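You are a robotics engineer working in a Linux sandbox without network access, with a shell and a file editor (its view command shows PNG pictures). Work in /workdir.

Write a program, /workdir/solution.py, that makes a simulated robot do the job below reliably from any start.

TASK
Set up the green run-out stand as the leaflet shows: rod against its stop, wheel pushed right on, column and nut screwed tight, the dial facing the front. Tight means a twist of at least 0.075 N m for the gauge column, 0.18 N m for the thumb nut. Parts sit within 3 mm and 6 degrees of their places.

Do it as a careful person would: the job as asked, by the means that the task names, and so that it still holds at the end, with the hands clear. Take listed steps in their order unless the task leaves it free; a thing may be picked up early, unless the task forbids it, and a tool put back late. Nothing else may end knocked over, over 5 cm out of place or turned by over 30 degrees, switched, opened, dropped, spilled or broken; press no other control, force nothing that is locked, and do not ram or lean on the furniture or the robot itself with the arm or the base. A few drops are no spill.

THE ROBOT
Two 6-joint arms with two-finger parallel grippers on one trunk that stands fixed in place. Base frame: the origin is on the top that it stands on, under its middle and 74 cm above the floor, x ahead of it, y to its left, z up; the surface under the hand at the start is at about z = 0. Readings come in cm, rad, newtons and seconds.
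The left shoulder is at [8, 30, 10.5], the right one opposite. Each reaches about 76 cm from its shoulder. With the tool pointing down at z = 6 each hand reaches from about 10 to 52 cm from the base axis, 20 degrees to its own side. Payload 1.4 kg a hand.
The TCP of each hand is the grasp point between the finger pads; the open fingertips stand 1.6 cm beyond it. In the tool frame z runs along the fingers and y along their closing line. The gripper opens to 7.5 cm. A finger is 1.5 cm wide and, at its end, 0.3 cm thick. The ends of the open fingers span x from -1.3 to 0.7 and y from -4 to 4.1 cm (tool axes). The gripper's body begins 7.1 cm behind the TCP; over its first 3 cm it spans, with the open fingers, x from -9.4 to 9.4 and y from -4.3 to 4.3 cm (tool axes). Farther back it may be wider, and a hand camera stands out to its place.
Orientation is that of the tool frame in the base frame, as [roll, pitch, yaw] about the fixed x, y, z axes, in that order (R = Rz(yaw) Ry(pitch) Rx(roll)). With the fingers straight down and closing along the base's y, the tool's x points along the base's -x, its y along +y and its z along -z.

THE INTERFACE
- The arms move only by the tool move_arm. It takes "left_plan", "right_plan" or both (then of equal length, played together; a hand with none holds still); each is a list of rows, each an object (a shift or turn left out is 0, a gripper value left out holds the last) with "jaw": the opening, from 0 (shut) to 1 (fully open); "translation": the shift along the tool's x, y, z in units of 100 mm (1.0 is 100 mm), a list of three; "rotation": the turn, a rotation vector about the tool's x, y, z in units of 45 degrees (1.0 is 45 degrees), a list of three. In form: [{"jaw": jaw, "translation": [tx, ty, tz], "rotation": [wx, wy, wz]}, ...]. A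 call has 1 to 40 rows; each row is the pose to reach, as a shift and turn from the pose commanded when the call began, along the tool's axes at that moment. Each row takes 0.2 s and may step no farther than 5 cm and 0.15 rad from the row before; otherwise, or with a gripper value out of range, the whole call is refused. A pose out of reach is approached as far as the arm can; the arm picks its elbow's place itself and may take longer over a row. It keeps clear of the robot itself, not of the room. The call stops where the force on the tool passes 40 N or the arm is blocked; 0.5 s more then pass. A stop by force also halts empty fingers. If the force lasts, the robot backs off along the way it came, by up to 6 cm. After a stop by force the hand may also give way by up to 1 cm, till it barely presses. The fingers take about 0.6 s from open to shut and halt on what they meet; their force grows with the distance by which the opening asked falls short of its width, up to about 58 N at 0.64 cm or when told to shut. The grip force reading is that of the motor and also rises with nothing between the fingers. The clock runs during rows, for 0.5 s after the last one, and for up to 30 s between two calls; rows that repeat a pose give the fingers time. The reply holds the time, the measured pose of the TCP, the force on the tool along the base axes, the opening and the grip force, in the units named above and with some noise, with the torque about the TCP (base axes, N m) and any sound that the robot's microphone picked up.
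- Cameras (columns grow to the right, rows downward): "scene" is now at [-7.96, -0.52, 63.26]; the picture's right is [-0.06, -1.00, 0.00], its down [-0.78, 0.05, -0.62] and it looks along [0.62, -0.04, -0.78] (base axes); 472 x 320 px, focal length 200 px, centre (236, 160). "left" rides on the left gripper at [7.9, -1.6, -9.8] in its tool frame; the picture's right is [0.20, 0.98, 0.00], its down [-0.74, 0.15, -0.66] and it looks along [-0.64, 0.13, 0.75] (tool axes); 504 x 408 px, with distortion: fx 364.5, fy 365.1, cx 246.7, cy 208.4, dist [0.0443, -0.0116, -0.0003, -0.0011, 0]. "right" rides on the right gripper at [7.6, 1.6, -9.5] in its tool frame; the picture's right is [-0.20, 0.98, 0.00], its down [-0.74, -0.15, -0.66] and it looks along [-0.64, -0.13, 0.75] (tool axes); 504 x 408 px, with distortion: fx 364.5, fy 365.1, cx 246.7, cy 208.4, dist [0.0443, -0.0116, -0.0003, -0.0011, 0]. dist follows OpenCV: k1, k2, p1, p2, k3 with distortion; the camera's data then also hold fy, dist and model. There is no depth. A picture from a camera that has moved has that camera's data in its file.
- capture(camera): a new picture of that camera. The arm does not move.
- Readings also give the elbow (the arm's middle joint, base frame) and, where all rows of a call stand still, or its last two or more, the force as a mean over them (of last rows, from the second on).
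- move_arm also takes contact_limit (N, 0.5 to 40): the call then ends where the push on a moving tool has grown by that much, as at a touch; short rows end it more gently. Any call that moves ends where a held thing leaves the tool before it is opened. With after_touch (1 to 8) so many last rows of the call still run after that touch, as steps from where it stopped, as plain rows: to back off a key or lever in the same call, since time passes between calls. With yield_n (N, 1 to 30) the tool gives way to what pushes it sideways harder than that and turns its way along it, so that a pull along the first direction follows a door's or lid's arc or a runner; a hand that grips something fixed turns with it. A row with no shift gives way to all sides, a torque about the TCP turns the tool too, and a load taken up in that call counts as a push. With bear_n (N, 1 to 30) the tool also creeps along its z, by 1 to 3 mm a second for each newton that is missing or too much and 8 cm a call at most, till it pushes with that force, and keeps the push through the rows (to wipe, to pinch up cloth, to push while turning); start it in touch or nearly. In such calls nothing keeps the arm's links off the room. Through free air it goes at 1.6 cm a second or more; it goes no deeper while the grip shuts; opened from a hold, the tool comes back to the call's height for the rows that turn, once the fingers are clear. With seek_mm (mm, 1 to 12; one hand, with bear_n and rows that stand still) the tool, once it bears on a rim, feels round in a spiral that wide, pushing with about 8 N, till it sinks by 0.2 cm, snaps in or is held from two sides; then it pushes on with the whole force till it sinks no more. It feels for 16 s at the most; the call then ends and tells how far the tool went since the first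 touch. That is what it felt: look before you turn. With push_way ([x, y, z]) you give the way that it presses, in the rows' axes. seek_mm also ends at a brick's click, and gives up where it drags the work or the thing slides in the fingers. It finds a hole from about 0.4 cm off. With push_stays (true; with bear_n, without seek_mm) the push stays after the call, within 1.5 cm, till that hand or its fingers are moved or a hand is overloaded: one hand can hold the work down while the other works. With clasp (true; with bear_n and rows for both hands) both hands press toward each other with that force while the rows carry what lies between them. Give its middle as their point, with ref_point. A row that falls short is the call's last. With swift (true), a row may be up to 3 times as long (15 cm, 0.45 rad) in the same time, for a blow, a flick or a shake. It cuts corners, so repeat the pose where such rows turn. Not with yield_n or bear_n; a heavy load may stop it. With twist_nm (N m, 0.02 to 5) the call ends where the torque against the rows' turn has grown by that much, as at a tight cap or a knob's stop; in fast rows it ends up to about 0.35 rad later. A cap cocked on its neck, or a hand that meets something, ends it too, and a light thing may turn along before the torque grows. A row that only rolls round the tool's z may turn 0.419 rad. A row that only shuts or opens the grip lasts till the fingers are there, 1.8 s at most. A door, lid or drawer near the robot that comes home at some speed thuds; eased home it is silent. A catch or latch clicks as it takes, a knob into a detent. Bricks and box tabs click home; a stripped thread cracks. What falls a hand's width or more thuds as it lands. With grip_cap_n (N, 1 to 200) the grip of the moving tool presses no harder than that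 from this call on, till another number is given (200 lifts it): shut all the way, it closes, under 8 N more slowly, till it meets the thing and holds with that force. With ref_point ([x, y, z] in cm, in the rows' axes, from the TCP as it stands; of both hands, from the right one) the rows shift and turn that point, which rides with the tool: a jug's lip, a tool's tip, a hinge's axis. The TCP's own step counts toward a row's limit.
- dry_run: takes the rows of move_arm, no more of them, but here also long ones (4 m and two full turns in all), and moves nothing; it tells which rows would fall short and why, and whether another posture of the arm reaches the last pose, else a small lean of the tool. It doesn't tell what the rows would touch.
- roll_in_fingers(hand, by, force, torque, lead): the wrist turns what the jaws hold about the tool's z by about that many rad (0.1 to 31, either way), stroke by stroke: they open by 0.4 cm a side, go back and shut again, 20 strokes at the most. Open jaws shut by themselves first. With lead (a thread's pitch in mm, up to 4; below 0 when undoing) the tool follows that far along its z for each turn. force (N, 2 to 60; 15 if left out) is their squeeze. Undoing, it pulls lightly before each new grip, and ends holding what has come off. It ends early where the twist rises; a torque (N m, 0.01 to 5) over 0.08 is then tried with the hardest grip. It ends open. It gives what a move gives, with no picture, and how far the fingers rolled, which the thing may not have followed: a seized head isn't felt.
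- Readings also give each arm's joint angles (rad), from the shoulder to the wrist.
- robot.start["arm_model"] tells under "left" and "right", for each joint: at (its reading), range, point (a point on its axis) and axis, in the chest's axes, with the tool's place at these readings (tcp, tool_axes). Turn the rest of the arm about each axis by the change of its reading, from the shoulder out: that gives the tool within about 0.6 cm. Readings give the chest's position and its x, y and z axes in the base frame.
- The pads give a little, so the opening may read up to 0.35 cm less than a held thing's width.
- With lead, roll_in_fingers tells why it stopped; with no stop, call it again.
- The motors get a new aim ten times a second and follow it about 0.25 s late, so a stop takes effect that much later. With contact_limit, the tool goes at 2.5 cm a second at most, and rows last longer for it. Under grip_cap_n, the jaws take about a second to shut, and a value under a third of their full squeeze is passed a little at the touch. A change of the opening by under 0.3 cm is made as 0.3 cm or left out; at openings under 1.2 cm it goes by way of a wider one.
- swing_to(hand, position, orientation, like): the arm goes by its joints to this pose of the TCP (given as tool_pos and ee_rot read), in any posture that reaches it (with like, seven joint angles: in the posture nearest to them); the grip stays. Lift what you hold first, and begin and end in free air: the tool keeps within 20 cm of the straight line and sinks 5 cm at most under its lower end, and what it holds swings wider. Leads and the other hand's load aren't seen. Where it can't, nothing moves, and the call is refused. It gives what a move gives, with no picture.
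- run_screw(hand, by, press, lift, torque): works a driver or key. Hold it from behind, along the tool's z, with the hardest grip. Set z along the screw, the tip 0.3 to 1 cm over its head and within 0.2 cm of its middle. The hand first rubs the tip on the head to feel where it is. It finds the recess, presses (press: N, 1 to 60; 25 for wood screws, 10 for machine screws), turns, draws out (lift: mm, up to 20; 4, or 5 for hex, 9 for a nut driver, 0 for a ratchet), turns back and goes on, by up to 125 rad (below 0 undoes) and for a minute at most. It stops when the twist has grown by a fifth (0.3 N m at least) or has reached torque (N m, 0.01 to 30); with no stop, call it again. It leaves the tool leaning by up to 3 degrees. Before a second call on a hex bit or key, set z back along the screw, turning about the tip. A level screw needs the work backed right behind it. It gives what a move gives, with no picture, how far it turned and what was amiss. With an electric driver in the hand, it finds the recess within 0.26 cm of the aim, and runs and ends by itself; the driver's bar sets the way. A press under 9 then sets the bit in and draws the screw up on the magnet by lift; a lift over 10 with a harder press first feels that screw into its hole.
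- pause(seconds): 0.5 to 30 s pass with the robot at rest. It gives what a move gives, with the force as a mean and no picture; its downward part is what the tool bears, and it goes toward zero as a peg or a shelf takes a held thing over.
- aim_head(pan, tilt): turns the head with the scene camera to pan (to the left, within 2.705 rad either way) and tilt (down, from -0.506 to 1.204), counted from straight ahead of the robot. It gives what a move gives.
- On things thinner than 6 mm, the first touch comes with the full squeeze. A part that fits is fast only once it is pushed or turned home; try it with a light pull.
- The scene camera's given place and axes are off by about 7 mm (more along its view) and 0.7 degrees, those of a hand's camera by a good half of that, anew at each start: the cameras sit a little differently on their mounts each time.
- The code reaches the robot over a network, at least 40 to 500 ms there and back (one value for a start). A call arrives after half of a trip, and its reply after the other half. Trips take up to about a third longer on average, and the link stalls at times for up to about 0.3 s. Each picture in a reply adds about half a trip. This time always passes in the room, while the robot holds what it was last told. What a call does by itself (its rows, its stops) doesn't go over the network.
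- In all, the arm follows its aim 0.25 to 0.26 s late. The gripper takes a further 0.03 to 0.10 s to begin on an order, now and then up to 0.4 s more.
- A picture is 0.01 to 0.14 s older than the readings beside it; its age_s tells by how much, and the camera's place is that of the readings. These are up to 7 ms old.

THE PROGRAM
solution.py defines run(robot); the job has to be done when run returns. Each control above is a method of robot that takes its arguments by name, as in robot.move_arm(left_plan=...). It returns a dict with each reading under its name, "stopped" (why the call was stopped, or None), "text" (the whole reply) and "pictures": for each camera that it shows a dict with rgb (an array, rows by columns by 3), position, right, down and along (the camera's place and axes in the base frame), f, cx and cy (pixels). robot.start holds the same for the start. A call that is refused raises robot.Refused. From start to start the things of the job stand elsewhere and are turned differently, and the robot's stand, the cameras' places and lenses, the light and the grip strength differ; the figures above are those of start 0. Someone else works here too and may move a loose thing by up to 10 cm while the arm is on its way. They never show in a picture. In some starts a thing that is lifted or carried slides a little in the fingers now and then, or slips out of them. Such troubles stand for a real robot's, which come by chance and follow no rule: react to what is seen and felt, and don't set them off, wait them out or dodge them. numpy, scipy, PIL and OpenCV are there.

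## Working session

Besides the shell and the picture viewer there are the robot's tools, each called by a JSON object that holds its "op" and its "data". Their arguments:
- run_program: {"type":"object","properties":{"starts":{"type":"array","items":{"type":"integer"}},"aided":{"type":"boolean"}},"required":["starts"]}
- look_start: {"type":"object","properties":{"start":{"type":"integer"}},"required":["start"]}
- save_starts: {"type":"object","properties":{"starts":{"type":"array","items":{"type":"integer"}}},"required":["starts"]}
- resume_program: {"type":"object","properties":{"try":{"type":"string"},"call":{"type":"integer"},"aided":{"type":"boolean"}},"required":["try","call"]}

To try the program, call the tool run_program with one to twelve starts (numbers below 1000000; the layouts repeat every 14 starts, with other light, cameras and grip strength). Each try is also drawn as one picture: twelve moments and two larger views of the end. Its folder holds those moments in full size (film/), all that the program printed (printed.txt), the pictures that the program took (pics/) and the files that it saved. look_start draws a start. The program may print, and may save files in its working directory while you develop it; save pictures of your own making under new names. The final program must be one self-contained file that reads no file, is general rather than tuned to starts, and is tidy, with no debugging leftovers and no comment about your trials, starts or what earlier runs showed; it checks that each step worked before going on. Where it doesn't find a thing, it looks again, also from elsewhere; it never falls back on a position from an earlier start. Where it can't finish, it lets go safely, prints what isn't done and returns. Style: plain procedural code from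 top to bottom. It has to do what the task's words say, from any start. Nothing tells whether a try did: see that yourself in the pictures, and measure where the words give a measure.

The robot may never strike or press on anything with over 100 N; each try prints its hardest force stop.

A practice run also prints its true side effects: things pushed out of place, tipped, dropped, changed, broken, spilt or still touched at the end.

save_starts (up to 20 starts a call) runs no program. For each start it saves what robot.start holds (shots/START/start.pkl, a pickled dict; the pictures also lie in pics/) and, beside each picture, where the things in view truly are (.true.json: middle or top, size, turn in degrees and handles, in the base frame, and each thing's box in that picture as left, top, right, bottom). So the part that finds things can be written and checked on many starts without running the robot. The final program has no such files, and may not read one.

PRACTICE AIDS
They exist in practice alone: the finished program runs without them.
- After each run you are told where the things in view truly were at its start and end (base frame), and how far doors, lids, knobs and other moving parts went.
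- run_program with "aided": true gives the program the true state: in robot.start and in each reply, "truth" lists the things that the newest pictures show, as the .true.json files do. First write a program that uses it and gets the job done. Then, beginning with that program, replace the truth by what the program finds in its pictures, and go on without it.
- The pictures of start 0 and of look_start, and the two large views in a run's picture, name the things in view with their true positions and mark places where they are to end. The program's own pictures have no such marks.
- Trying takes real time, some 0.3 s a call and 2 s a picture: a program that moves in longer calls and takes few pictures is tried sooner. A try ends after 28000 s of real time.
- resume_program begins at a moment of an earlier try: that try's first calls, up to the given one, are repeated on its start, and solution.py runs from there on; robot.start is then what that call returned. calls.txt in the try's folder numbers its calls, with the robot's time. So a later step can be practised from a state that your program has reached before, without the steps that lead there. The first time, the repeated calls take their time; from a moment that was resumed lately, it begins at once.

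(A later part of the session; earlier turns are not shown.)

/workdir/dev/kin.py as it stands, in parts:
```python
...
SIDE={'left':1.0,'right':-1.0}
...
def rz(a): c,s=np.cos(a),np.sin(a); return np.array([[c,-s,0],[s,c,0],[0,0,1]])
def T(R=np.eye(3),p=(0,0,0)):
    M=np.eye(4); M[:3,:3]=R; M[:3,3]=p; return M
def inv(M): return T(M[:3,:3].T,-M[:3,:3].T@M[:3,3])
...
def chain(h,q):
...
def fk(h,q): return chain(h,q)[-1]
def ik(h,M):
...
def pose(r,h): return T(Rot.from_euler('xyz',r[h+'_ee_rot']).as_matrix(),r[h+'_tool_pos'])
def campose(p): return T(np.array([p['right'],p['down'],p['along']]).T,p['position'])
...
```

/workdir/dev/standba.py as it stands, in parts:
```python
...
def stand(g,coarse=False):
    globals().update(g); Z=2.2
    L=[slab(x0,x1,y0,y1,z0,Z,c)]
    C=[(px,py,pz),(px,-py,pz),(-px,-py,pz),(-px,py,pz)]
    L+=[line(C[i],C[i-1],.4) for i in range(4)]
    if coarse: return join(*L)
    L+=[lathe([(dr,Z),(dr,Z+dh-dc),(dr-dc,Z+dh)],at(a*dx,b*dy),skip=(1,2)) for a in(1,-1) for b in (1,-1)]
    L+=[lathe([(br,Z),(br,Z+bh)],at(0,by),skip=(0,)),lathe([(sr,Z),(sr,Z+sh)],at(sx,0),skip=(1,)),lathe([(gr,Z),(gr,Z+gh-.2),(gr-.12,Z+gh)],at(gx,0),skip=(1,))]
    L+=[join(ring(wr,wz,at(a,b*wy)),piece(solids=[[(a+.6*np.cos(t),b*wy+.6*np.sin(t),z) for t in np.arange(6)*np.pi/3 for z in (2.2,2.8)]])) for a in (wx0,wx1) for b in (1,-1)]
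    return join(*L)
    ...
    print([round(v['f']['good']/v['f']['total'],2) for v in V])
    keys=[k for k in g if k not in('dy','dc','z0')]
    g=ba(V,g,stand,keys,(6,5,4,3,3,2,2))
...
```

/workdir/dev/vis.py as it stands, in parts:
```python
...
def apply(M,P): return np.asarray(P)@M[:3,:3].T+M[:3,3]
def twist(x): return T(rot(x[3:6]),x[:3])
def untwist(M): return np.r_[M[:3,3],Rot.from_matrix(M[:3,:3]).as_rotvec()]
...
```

View /workdir/tmp/a.png

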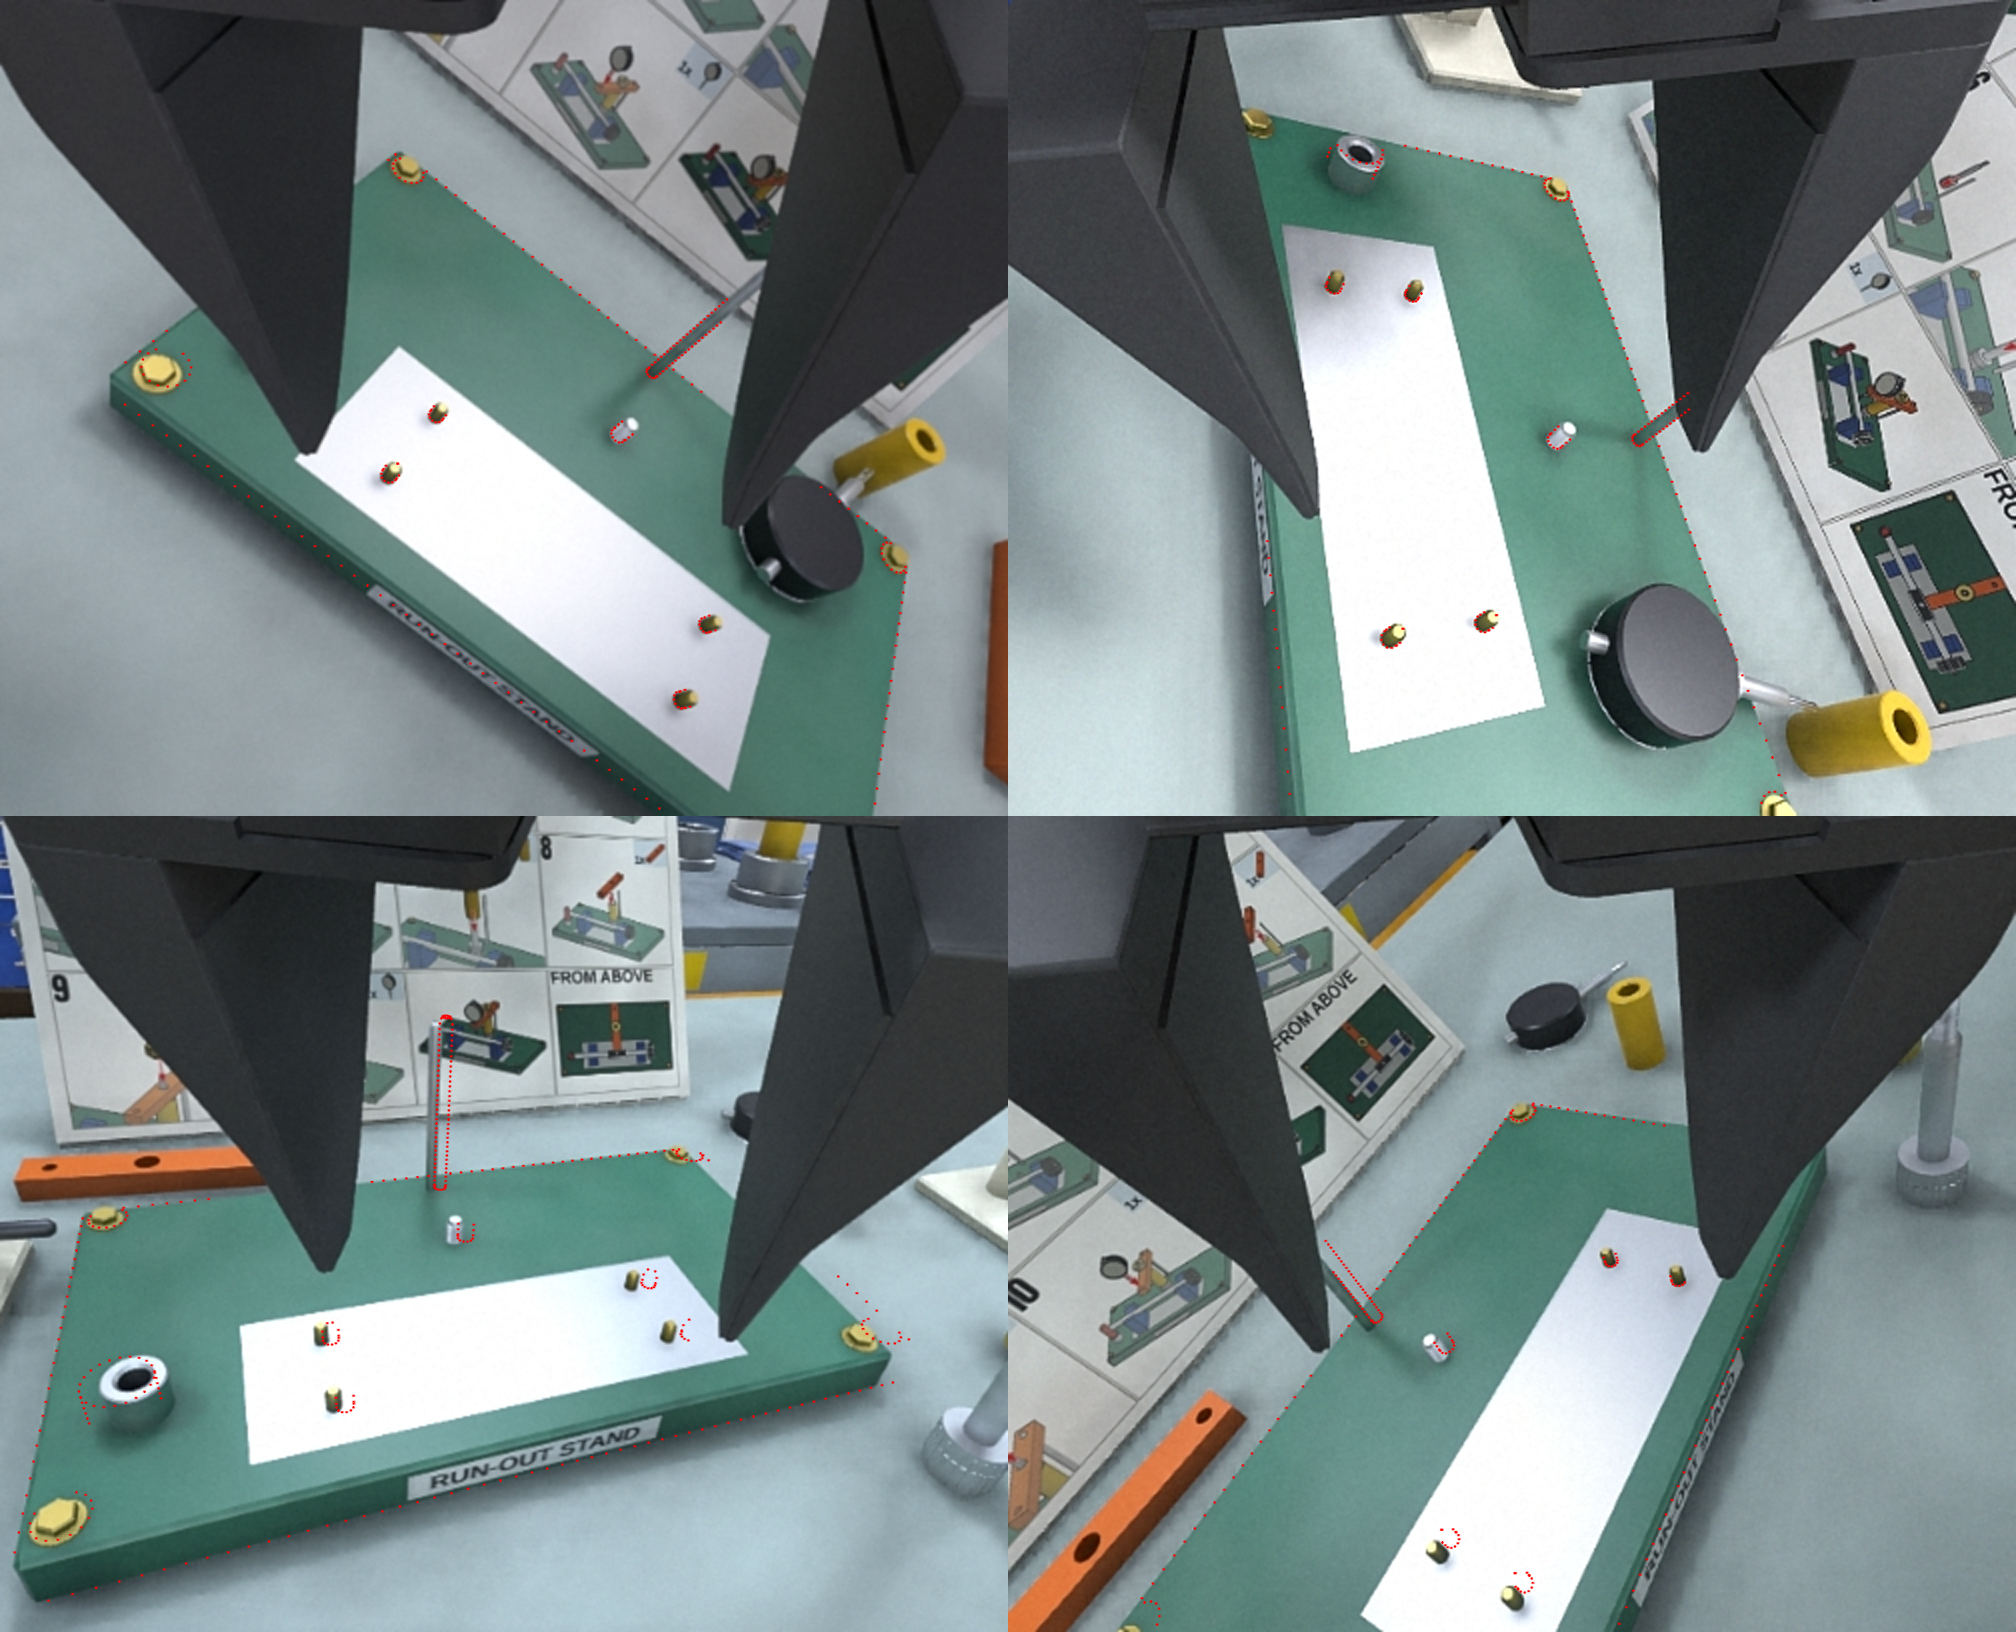

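```bash
cd /workdir/dev; sed -i "s/^G0=.*/G0=dict(x0=-4.8,x1=12.9,y0=-16.4,y1=16.4,c=.15,z0=0,px=3.4,py=10,pz=2.21,dx=1.7,dy=7,dr=.29,dh=.75,dc=.12,by=13.7,br=1.1,bh=1.5,bb=.5,sx=7,sr=.38,sh=1.0,gx=11.6,gr=.3,gh=9,wx0=-3.7,wx1=11.8,wy=15.3,wr=.8,wz=2.3)/; s/not in('dy','dc','z0')/not in('dy','dc','pz')/; s/lathe(\[(sr,Z),(sr,Z+sh)\],at(sx,0),skip=(1,))/lathe([(sr,Z),(sr,Z+sh-.1),(sr-.1,Z+sh)],at(sx,0),skip=(1,))/; s/at(a\*dx,b\*dy),skip=(1,2))/at(a*dx,b*dy),skip=(1,))/" standba.py; export OMP_NUM_THREADS=1 OPENBLAS_NUM_THREADS=1; time python3 standba.py
cat > errmodel.py <<'E'
from vis import *; import pickle
from scipy.optimize import least_squares
np.set_printoptions(precision=3,suppress=True,linewidth=170)
V,g=pickle.load(open('/workdir/tmp/stand.pkl','rb'))
for run in ('004_start0','004_start6'):
  for h in SIDE:
    W=[v for v in V if v['run']==run and v['cam']==h]
    mt=inv(pose(W[0]['read'],h))@campose(W[0]['pic']); mt[:3,:3]=Rot.from_matrix(mt[:3,:3]).as_matrix()
    Q=[ik(h,campose(v['pic'])@inv(mt)) for v in W]
    B0=campose(W[0]['pic'])@W[0]['M']; B0=T(rz(np.arctan2(B0[1,0],B0[0,0])),(B0[0,3],B0[1,3],0))
    def res(x,mode):
        B=B0@twist(np.r_[x[:2],0,0,0,x[2]]); r=[]
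        for v,q in zip(W,Q):
            C=fk(h,q+x[3:9])@twist(x[9:15])@mt
            r.append(untwist(inv(v['M'])@inv(C)@B))
        return np.array(r)
    for name,sg in (('tool',np.r_[9,9,1,[1e-5]*6,[1]*3,[.1]*3]),('joints',np.r_[9,9,1,[.05]*6,[.3]*3,[.01]*3]),('both',np.r_[9,9,1,[.05]*6,[1]*3,[.1]*3])):
        f=least_squares(lambda x:np.r_[(res(x,0)/[.1,.1,.1,.005,.005,.005]).ravel(),x/sg],np.zeros(15),loss='soft_l1')
        r=res(f.x,0); print(run,h,name,'stand',untwist(B0@twist(np.r_[f.x[:2],0,0,0,f.x[2]]))[[0,1,5]],'dq',f.x[3:9],'tool',f.x[9:],'\n      med',np.median(abs(r),0)*[10,10,10,57,57,57])
    if run=='004_start6':
        for v,q,rr in zip(W,Q,r): print(q,rr*[10,10,10,57,57,57],np.sqrt(np.diag(np.linalg.inv(v['H'])))*.4*[10,10,10,57,57,57])
E
python3 errmodel.py
```

```text
[0.78, 0.72, 0.6, 0.77, 0.72, 0.73, 0.78, 0.75, 0.77, 0.78, 0.78, 0.68, 0.75, 0.77, 0.77, 0.73, 0.78, 0.45, 0.78, 0.76, 0.57, 0.45, 0.39, 0.77, 0.85, 0.79, 0.74, 0.73, 0.74, 0.84, 0.74, 0.74, 0.81, 0.74, 0.81, 0.76, 0.75, 0.89, 0.75, 0.73, 0.85, 0.84, 0.81, 0.74, 0.74, 0.78, 0.83, 0.76, 0.76, 0.79, 0.79, 0.77, 0.56, 0.75, 0.73, 0.72, 0.73, 0.85, 0.73, 0.78, 0.79, 0.75, 0.76, 0.73]
6 med 0.304
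5 med 0.215
4 med 0.191
3 med 0.172
3 med 0.159
2 med 0.146
2 med 0.137
{'x0': -4.982, 'x1': 13.001, 'y0': -16.499, 'y1': 16.496, 'c': 0.203, 'z0': -0.043, 'px': 3.392, 'py': 9.993, 'pz': 2.21, 'dx': 1.7, 'dy': 7.0, 'dr': 0.287, 'dh': 0.916, 'dc': 0.12, 'by': 13.348, 'br': 1.018, 'bh': 1.532, 'bb': 0.5, 'sx': 7.0, 'sr': 0.359, 'sh': 1.22, 'gx': 11.6, 'gr': 0.29, 'gh': 9.091, 'wx0': -3.89, 'wx1': 11.913, 'wy': 15.4, 'wr': 0.733, 'wz': 2.251}
004_start0 left tool stand [28.818 -2.055 -0.062] dq [ 0. -0. -0. -0.  0. -0.] tool [ 0.833  0.639 -0.016 -0.014 -0.045  0.044] 
      med [0.398 3.355 3.5   1.27  0.938 0.347]
004_start0 left joints stand [31.346 -3.052 -0.006] dq [ 0.003  0.006 -0.    -0.055  0.042  0.017] tool [ 0.045  0.081  0.094 -0.004 -0.005 -0.001] 
      med [0.478 0.277 0.304 0.064 0.065 0.09 ]
004_start0 left both stand [31.348 -3.059 -0.006] dq [ 0.003  0.006 -0.001 -0.054  0.042  0.004] tool [ 0.048  0.018  0.109 -0.004 -0.005 -0.015] 
      med [0.496 0.286 0.292 0.06  0.064 0.091]
004_start0 right tool stand [30.832 -0.535 -0.012] dq [-0.  0.  0.  0. -0. -0.] tool [-0.645  0.177  0.023  0.007  0.067 -0.013] 
      med [1.947 4.015 4.702 2.402 0.959 0.766]
004_start0 right joints stand [27.637 -3.349  0.025] dq [-0.002  0.005  0.022  0.069 -0.025 -0.058] tool [ 1.055 -0.027 -0.868  0.01  -0.002 -0.001] 
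      med [0.483 0.466 0.726 0.123 0.211 0.097]
004_start0 right both stand [27.595 -3.383  0.025] dq [-0.002  0.003  0.025  0.067 -0.025 -0.014] tool [ 1.068 -0.264 -0.923  0.01  -0.003 -0.045] 
      med [0.456 0.456 0.746 0.105 0.216 0.098]
004_start6 left tool stand [29.954 -3.442 -0.043] dq [ 0. -0. -0. -0.  0.  0.] tool [ 0.61   0.078 -0.045 -0.012 -0.012 -0.03 ] 
      med [1.061 0.665 0.462 0.457 0.281 0.152]
004_start6 left joints stand [30.504 -3.616 -0.014] dq [ 0.002  0.     0.016 -0.029  0.016  0.058] tool [ 0.46   0.109 -0.424 -0.006 -0.004 -0.002] 
      med [0.5   0.403 0.479 0.081 0.053 0.094]
004_start6 left both stand [30.48  -3.57  -0.014] dq [ 0.002 -0.     0.019 -0.031  0.016  0.012] tool [ 0.479 -0.109 -0.488 -0.006 -0.004 -0.048] 
      med [0.634 0.374 0.467 0.081 0.056 0.097]
[ 0.643  0.202  1.425  1.4    1.272 -0.829] [0.826 0.098 1.274 0.279 0.043 0.128] [0.034 0.095 0.104 0.026 0.052 0.02 ]
[1.086 0.133 1.506 1.275 1.637 0.468] [-0.407  0.294 -1.231 -0.011 -0.052  0.083] [0.067 0.028 0.069 0.028 0.034 0.024]
[0.964 0.132 1.686 0.891 1.574 1.825] [ 0.756 -0.547 -0.45  -0.098 -0.387 -0.195] [0.072 0.034 0.137 0.041 0.056 0.025]
[0.879 0.142 1.603 1.028 1.265 1.188] [-0.119 -0.01  -0.358  0.019 -0.137 -0.112] [0.059 0.041 0.09  0.039 0.046 0.028]
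[0.776 0.348 1.217 1.393 1.185 0.753] [-0.646 -0.293 -0.096  0.056 -0.132 -0.029] [0.047 0.031 0.079 0.038 0.048 0.026]
[0.72  0.524 1.11  1.388 1.123 1.173] [ 0.047 -0.865  0.097  0.084 -0.123  0.067] [0.035 0.032 0.082 0.03  0.06  0.018]
[0.769 0.151 1.612 1.05  1.22  0.842] [ 1.099  0.203  0.381 -0.033 -0.003  0.062] [0.048 0.03  0.071 0.031 0.04  0.024]
[1.263 0.162 1.499 1.36  1.871 0.518] [ 0.264  1.198 -1.918 -0.141 -0.198  0.206] [0.097 0.032 0.083 0.028 0.035 0.028]
[ 1.048 -0.018  1.85   0.914  1.845 -1.168] [-0.733  0.059 -0.094  0.163 -0.061 -0.075] [0.03  0.064 0.082 0.032 0.037 0.017]
[ 1.03   0.104  1.605  1.11   1.651 -0.35 ] [-1.576 -0.036 -0.473  0.166  0.036 -0.119] [0.075 0.073 0.112 0.032 0.041 0.025]
[ 0.712  0.151  1.519  1.28   1.383 -0.873] [ 1.3    0.086  1.227  0.242 -0.06   0.2  ] [0.032 0.09  0.097 0.026 0.049 0.02 ]
[0.848 0.013 1.648 1.147 1.309 0.587] [ 1.15   0.783  0.212 -0.018 -0.05   0.041] [0.063 0.03  0.077 0.036 0.04  0.027]
[1.263 0.085 1.593 1.138 1.748 0.96 ] [-0.326  1.447 -2.381  0.077 -0.075 -0.002] [0.091 0.041 0.068 0.033 0.035 0.037]
[ 0.983 -0.227  1.951  0.987  1.834 -1.057] [-0.407 -0.467  0.801 -0.051  0.009 -0.192] [0.046 0.096 0.106 0.03  0.041 0.016]
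[ 0.784  0.209  1.351  1.386  1.5   -1.023] [-0.622 -0.454  0.647  0.208 -0.011  0.056] [0.028 0.081 0.101 0.032 0.052 0.019]
[0.718 0.308 1.379 1.198 1.117 0.715] [-0.144 -0.822  0.461 -0.01  -0.001 -0.121] [0.044 0.028 0.083 0.038 0.047 0.023]
004_start6 right tool stand [28.15  -4.221  0.078] dq [-0. -0. -0. -0.  0. -0.] tool [ 1.157 -0.316 -0.626  0.019 -0.037 -0.127] 
      med [2.02  4.504 5.355 1.967 0.819 0.274]
004_start6 right joints stand [31.288 -4.462 -0.012] dq [ 0.002  0.001 -0.008 -0.031  0.064 -0.034] tool [ 0.208  0.079 -0.264 -0.005 -0.004 -0.002] 
      med [0.283 0.218 0.335 0.072 0.079 0.075]
004_start6 right both stand [31.252 -4.487 -0.012] dq [ 0.002  0.    -0.005 -0.032  0.064 -0.007] tool [ 0.223 -0.047 -0.319 -0.005 -0.004 -0.029] 
      med [0.321 0.213 0.317 0.068 0.075 0.079]
[ 0.519 -0.435  2.061  1.18   1.549 -0.771] [-0.86   0.696  0.318 -0.011  0.058 -0.   ] [0.087 0.101 0.119 0.032 0.043 0.023]
[ 0.952 -0.171  1.848  1.364  1.851  0.216] [ 0.366 -0.02  -0.241 -0.012 -0.133 -0.107] [0.11  0.039 0.121 0.039 0.042 0.028]
[ 0.584 -0.022  1.687  1.382  1.497 -0.263] [ 0.163  0.105  0.225 -0.138  0.027 -0.088] [0.062 0.052 0.108 0.035 0.043 0.023]
[0.716 0.107 1.582 1.403 1.547 0.495] [ 0.62  -0.065  0.094  0.084 -0.046 -0.032] [0.047 0.028 0.063 0.034 0.04  0.023]
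[0.932 0.011 1.601 1.286 1.67  1.78 ] [ 0.097 -0.892 -0.43  -0.036 -0.205  0.052] [0.098 0.052 0.166 0.045 0.055 0.031]
[1.096 0.032 1.603 1.41  1.82  1.116] [-0.599  0.228 -0.519 -0.071 -0.127  0.133] [0.066 0.034 0.058 0.029 0.033 0.029]
[ 0.631 -0.31   1.974  1.188  1.464  0.403] [-0.304  0.408  0.256  0.02  -0.081  0.112] [0.075 0.037 0.079 0.032 0.037 0.025]
[ 1.108 -0.16   1.746  1.411  1.791  0.957] [ 0.122  0.229 -0.61   0.006 -0.17   0.121] [0.084 0.04  0.07  0.037 0.037 0.036]
[ 0.618 -0.156  1.892  1.148  1.288  0.545] [-0.339 -0.331 -0.156 -0.046 -0.051  0.089] [0.054 0.029 0.064 0.033 0.036 0.023]
[ 0.388 -0.006  1.551  1.411  1.158  1.25 ] [-0.376  0.338  0.676  0.261  0.215  0.071] [0.068 0.051 0.204 0.065 0.081 0.03 ]
[ 0.719 -0.45   2.025  1.091  1.337  1.151] [ 0.579  0.011 -0.158  0.161 -0.133  0.058] [0.083 0.043 0.096 0.038 0.039 0.031]
[0.866 0.05  1.587 1.463 1.699 0.028] [ 0.414 -0.21  -0.459 -0.147 -0.052 -0.198] [0.085 0.037 0.129 0.034 0.049 0.024]
[ 0.193 -0.142  1.782  1.437  1.296 -1.236] [ 0.095 -0.1    0.544 -0.138 -0.061 -0.012] [0.042 0.106 0.095 0.031 0.041 0.022]
[ 0.954 -0.294  1.882  1.271  1.676  0.369] [-0.245 -0.096 -0.317 -0.064 -0.07  -0.015] [0.085 0.033 0.08  0.031 0.037 0.027]
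[ 0.145 -0.27   1.939  1.222  1.307 -1.763] [ 0.229 -0.161  0.311 -0.004  0.126 -0.18 ] [0.036 0.112 0.092 0.03  0.059 0.024]
[ 0.418 -0.091  1.677  1.467  1.361 -0.87 ] [-0.08  -0.217  0.42  -0.108 -0.022 -0.04 ] [0.046 0.075 0.096 0.03  0.044 0.02 ]
real	0m19.035s
user	0m18.264s
sys	0m0.637s
```

```bash
cd /workdir/dev; sed -i "s/^G0=.*/G0=dict(x0=-5,x1=13,y0=-16.5,y1=16.5,c=.2,z0=0,px=3.4,py=10,pz=2.21,dx=1.7,dy=7,dr=.29,dh=.92,dc=.12,by=13.3,br=1.02,bh=1.53,bb=.5,sx=7,sr=.37,sh=1.22,gx=11.6,gr=.3,gh=9.1,wx0=-3.9,wx1=11.9,wy=15.4,wr=.73,wz=2.25)/" standba.py; export OMP_NUM_THREADS=1 OPENBLAS_NUM_THREADS=1; python3 standba.py | tail -9
cat > errmodel.py <<'E'
from vis import *; import pickle
from scipy.optimize import least_squares
np.set_printoptions(precision=3,suppress=True,linewidth=170)
V,g=pickle.load(open('/workdir/tmp/stand.pkl','rb'))
MASS=[(1,(0,0,13),1.5),(2,(-5,0,13),1.0),(3,(3,0,4),.45),(4,(0,0,2),.4),(5,(0,0,8),.65)]
AX=np.array([(0,0,-1),(0,1,0),(0,1,0),(0,1,0),(-1,0,0),(0,0,-1.)])
def gtorque(h,q):
    F=chain(h,q); s=SIDE[h]; t=np.zeros(6)
    for k,c,m in MASS:
        p=apply(F[k],c)
        for j in range(k+1): t[j]+=(F[j][:3,:3]@AX[j]*(s if j in(0,4,5) else 1))@np.cross((p-F[j][:3,3])/100,(0,0,-9.81*m))
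    return t
for run in ('004_start0','004_start6'):
    W=[v for v in V if v['run']==run]; mt={}
    for v in W:
        h=v['cam']
        if h not in mt: m=inv(pose(v['read'],h))@campose(v['pic']); m[:3,:3]=Rot.from_matrix(m[:3,:3]).as_matrix(); mt[h]=m
        v['q']=ik(h,campose(v['pic'])@inv(mt[h])); v['t']=gtorque(h,v['q'])
    for a,b in zip(W,W[1:]): b['dir']=np.sign(b['q']-a['q'])
    W[0]['dir']=0*W[0]['q']; W=[v for v in W if v['f']['good']/v['f']['total']>.6]
    B0=campose(W[0]['pic'])@W[0]['M']; B0=T(rz(np.arctan2(B0[1,0],B0[0,0])),(B0[0,3],B0[1,3],0))
    def res(x):
        B=B0@twist(np.r_[x[:2],x[3],0,0,x[2]]); r=[]
        for v in W:
            h=v['cam']; y=x[4:].reshape(2,-1)[int(h=='right')]
            C=fk(h,v['q']+y[:6]+y[12:18]*v['t']+y[18:24]*v['dir']+y[24:30]*np.tanh(v['t']/.05)+y[30:36]*(v['q']-[0,0,1.5,1.2,1.57,0]))@twist(y[6:12])@mt[h]
            r.append(untwist(inv(v['M'])@inv(C)@B))
        return np.array(r)
    e=1e-6
    for name,a,b,c,d in (('joints',e,e,e,e),('sag',.02,e,e,e),('dir',e,.01,e,e),('play',e,e,.02,e),('gain',e,e,e,.02),('all',.02,.01,.02,.02)):
        sg=np.r_[9,9,1,.05,np.tile(np.r_[[.05]*6,[.25]*3,[.007]*3,[a]*6,[b]*6,[c]*6,[d]*6],2)]
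        f=least_squares(lambda x:np.r_[(res(x*sg)/[.04,.04,.04,.001,.001,.001]).ravel(),x],np.zeros(len(sg)),max_nfev=8); x=f.x*sg
        r=res(x); print(run,name,len(W),'stand',untwist(B0@twist(np.r_[x[:2],x[3],0,0,x[2]]))[[0,1,2,5]],'rms',np.sqrt((r**2).mean(0))*[10,10,10,57,57,57])
        for y in x[4:].reshape(2,-1): print('     dq',y[:6],'tool',y[6:12],*[y[k:k+6] for k in (12,18,24,30) if abs(y[k:k+6]).max()>1e-4])
E
time python3 errmodel.py
```

```text
[0.89, 0.88, 0.91, 0.92, 0.89, 0.88, 0.91, 0.46, 0.91, 0.93, 0.89, 0.87, 0.9, 0.89, 0.9, 0.88, 0.92, 0.92, 0.9, 0.89, 0.89, 0.89, 0.93, 0.95, 0.92, 0.9, 0.91, 0.88, 0.94, 0.93, 0.89, 0.88, 0.92, 0.89, 0.92, 0.91, 0.89, 0.95, 0.91, 0.86, 0.91, 0.91, 0.92, 0.9, 0.86, 0.92, 0.91, 0.9, 0.88, 0.88, 0.93, 0.93, 0.94, 0.89, 0.87, 0.85, 0.89, 0.92, 0.88, 0.92, 0.85, 0.86, 0.87, 0.91]
6 med 0.156
5 med 0.15
4 med 0.148
3 med 0.142
3 med 0.138
2 med 0.133
2 med 0.13
{'x0': -4.995, 'x1': 13.004, 'y0': -16.5, 'y1': 16.5, 'c': 0.206, 'z0': -0.036, 'px': 3.392, 'py': 9.994, 'pz': 2.21, 'dx': 1.7, 'dy': 7.0, 'dr': 0.288, 'dh': 0.917, 'dc': 0.12, 'by': 13.346, 'br': 1.018, 'bh': 1.532, 'bb': 0.5, 'sx': 7.001, 'sr': 0.358, 'sh': 1.22, 'gx': 11.601, 'gr': 0.29, 'gh': 9.087, 'wx0': -3.89, 'wx1': 11.915, 'wy': 15.4, 'wr': 0.733, 'wz': 2.249}
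004_start0 joints 31 stand [29.978 -4.663 -0.103 -0.052] rms [1.114 0.874 1.219 0.106 0.146 0.139]
     dq [ 0.054  0.018 -0.019 -0.048  0.045  0.023] tool [-0.047  0.018  0.413 -0.003 -0.004 -0.001]
     dq [-0.074  0.024 -0.007  0.078 -0.02  -0.053] tool [ 0.955 -0.002 -0.615  0.006 -0.001 -0.001]
004_start0 sag 31 stand [30.116 -4.553 -0.029 -0.049] rms [0.891 0.807 0.99  0.13  0.108 0.136]
     dq [ 0.051  0.021 -0.049 -0.044  0.045  0.022] tool [-0.042  0.048  0.429 -0.003 -0.004 -0.001] [-0.    -0.     0.005 -0.001 -0.002 -0.   ]
     dq [-0.074  0.036 -0.074  0.089 -0.02  -0.056] tool [ 0.952 -0.016 -0.464  0.005 -0.    -0.001] [-0.    -0.001  0.01  -0.001 -0.003 -0.   ]
004_start0 dir 31 stand [30.03  -4.524 -0.058 -0.05 ] rms [0.985 0.795 1.151 0.118 0.119 0.125]
     dq [ 0.051  0.016 -0.016 -0.05   0.045  0.022] tool [-0.027  0.033  0.314 -0.003 -0.004 -0.001] [-0.001 -0.001 -0.001  0.    -0.    -0.001]
     dq [-0.072  0.03  -0.017  0.083 -0.02  -0.052] tool [ 0.944 -0.029 -0.575  0.006 -0.001 -0.001] [-0.001  0.001  0.003  0.     0.001  0.001]
004_start0 play 31 stand [30.007 -4.697 -0.125 -0.051] rms [0.854 0.831 1.225 0.106 0.123 0.136]
     dq [ 0.055  0.016 -0.019 -0.047  0.046  0.025] tool [-0.06   0.02   0.484 -0.002 -0.004 -0.001] [ 0.     0.003 -0.003  0.002 -0.     0.   ]
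     dq [-0.076  0.021 -0.006  0.077 -0.02  -0.055] tool [ 0.975 -0.001 -0.605  0.005 -0.    -0.001] [ 0.     0.003 -0.001  0.002 -0.001  0.   ]
004_start0 gain 31 stand [30.152 -4.422 -0.017 -0.047] rms [0.909 0.715 1.054 0.136 0.104 0.126]
     dq [ 0.046  0.016 -0.02  -0.045  0.045  0.022] tool [-0.042  0.057  0.388 -0.003 -0.004 -0.001] [ 0.002 -0.003  0.002 -0.001  0.002 -0.   ]
     dq [-0.067  0.038 -0.031  0.088 -0.021 -0.056] tool [ 0.946 -0.062 -0.51   0.007 -0.001 -0.001] [-0.006 -0.002  0.014  0.002  0.002 -0.001]
004_start0 all 31 stand [30.138 -4.35  -0.038 -0.045] rms [0.687 0.698 0.94  0.101 0.085 0.104]
     dq [ 0.045  0.02  -0.071 -0.048  0.046  0.023] tool [-0.031  0.048  0.348 -0.002 -0.004 -0.001] [ 0.    -0.002  0.013  0.001  0.002  0.   ] [-0.001 -0.001  0.     0.    -0.001 -0.001] [ 0.     0.003 -0.011  0.001  0.001 -0.   ] [ 0.004  0.015 -0.004  0.011  0.008  0.   ]
     dq [-0.066  0.06  -0.122  0.089 -0.02  -0.054] tool [ 0.952 -0.05  -0.445  0.006 -0.001 -0.001] [ 0.    -0.006  0.021 -0.012  0.01  -0.   ] [-0.001  0.003  0.003  0.     0.001  0.002] [ 0.     0.01  -0.02   0.003  0.     0.   ] [-0.004  0.042  0.001  0.014  0.005 -0.002]
004_start6 joints 32 stand [31.115 -3.745 -0.138  0.001] rms [0.637 0.81  1.124 0.112 0.107 0.12 ]
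     dq [-0.007  0.014 -0.002 -0.025  0.019  0.064] tool [ 0.407  0.066 -0.198 -0.005 -0.004 -0.001]
     dq [ 0.022  0.01  -0.02  -0.029  0.065 -0.029] tool [ 0.116  0.129 -0.001 -0.005 -0.003 -0.001]
004_start6 sag 32 stand [31.167 -3.824 -0.074  0.002] rms [0.607 0.77  0.954 0.098 0.103 0.118]
     dq [-0.006  0.027 -0.04  -0.019  0.019  0.066] tool [ 0.397  0.082 -0.16  -0.005 -0.004 -0.002] [-0.    -0.001  0.006 -0.007  0.     0.   ]
     dq [ 0.019  0.012 -0.039 -0.034  0.065 -0.032] tool [ 0.121  0.094 -0.214 -0.005 -0.003 -0.001] [-0.    -0.     0.005 -0.007 -0.013  0.   ]
004_start6 dir 32 stand [31.138 -3.676 -0.133  0.002] rms [0.52  0.711 1.068 0.098 0.103 0.11 ]
     dq [-0.009  0.014  0.001 -0.029  0.019  0.064] tool [ 0.446  0.056 -0.3   -0.004 -0.003 -0.001] [-0.002 -0.001 -0.001 -0.001 -0.001 -0.   ]
     dq [ 0.023  0.012 -0.02  -0.031  0.065 -0.029] tool [ 0.107  0.125 -0.053 -0.005 -0.003 -0.001] [-0.     0.     0.001  0.001  0.001 -0.   ]
004_start6 play 32 stand [31.163 -3.701 -0.142  0.002] rms [0.591 0.805 1.118 0.096 0.11  0.118]
     dq [-0.009  0.011 -0.003 -0.027  0.019  0.064] tool [ 0.4    0.069 -0.137 -0.005 -0.004 -0.001] [-0.     0.002 -0.     0.005  0.001 -0.   ]
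     dq [ 0.022  0.011 -0.016 -0.033  0.066 -0.03 ] tool [ 0.109  0.119 -0.081 -0.005 -0.003 -0.001] [ 0.     0.002 -0.002  0.    -0.002 -0.   ]
004_start6 gain 32 stand [31.162 -3.891 -0.085  0.   ] rms [0.609 0.653 0.984 0.1   0.096 0.112]
     dq [-0.003  0.02  -0.015 -0.019  0.019  0.066] tool [ 0.392  0.113 -0.133 -0.005 -0.004 -0.002] [-0.001  0.     0.015  0.011 -0.    -0.001]
     dq [ 0.019  0.009 -0.01  -0.039  0.065 -0.031] tool [ 0.133  0.096 -0.293 -0.005 -0.003 -0.001] [-0.001 -0.     0.003  0.006  0.007 -0.002]
004_start6 all 32 stand [31.169 -3.857 -0.076  0.001] rms [0.462 0.544 0.933 0.079 0.081 0.091]
     dq [-0.008  0.025 -0.04  -0.022  0.02   0.067] tool [ 0.403  0.107 -0.122 -0.004 -0.004 -0.002] [ 0.    -0.002  0.006 -0.01  -0.002 -0.   ] [-0.002  0.    -0.002 -0.001 -0.001 -0.   ] [-0.     0.004 -0.006  0.008  0.001 -0.   ] [ 0.003  0.017  0.019  0.009  0.005 -0.001]
     dq [ 0.018  0.014 -0.049 -0.038  0.066 -0.032] tool [ 0.131  0.102 -0.257 -0.005 -0.003 -0.001] [ 0.    -0.001  0.009 -0.003 -0.007 -0.   ] [-0.001  0.     0.     0.    -0.     0.   ] [-0.     0.002 -0.008  0.001  0.    -0.   ] [ 0.001  0.01  -0.     0.012  0.005 -0.001]
real	0m21.295s
user	0m21.232s
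sys	0m0.044s
```

```bash
cd /workdir; python3 - <<'E'
import pickle,cv2,numpy as np
S=pickle.load(open('/workdir/runs/005_start7/shots.pkl','rb'))
def c(i,x,y,w=130,g=0.7):
    im=S[i]['pic']['rgb'][::-1,::-1,::-1][y:y+w,x:x+w]/255.
    return cv2.resize((im**g*255).astype(np.uint8),(480,480),interpolation=cv2.INTER_CUBIC)
a=[c(17,195,215,140),c(19,230,170,140),c(15,175,245,100),c(24,190,195,120),c(27,220,200,120),c(37,195,200,110),c(28,400,280,100),c(32,380,300,100),c(47,160,195,190),c(49,160,170,195),c(0,200,0,140),c(43,210,190,120)]
cv2.imwrite('/workdir/tmp/a.png',np.vstack([np.hstack(a[i:i+4]) for i in (0,4,8)]))
E
```

```text
(no output)
```

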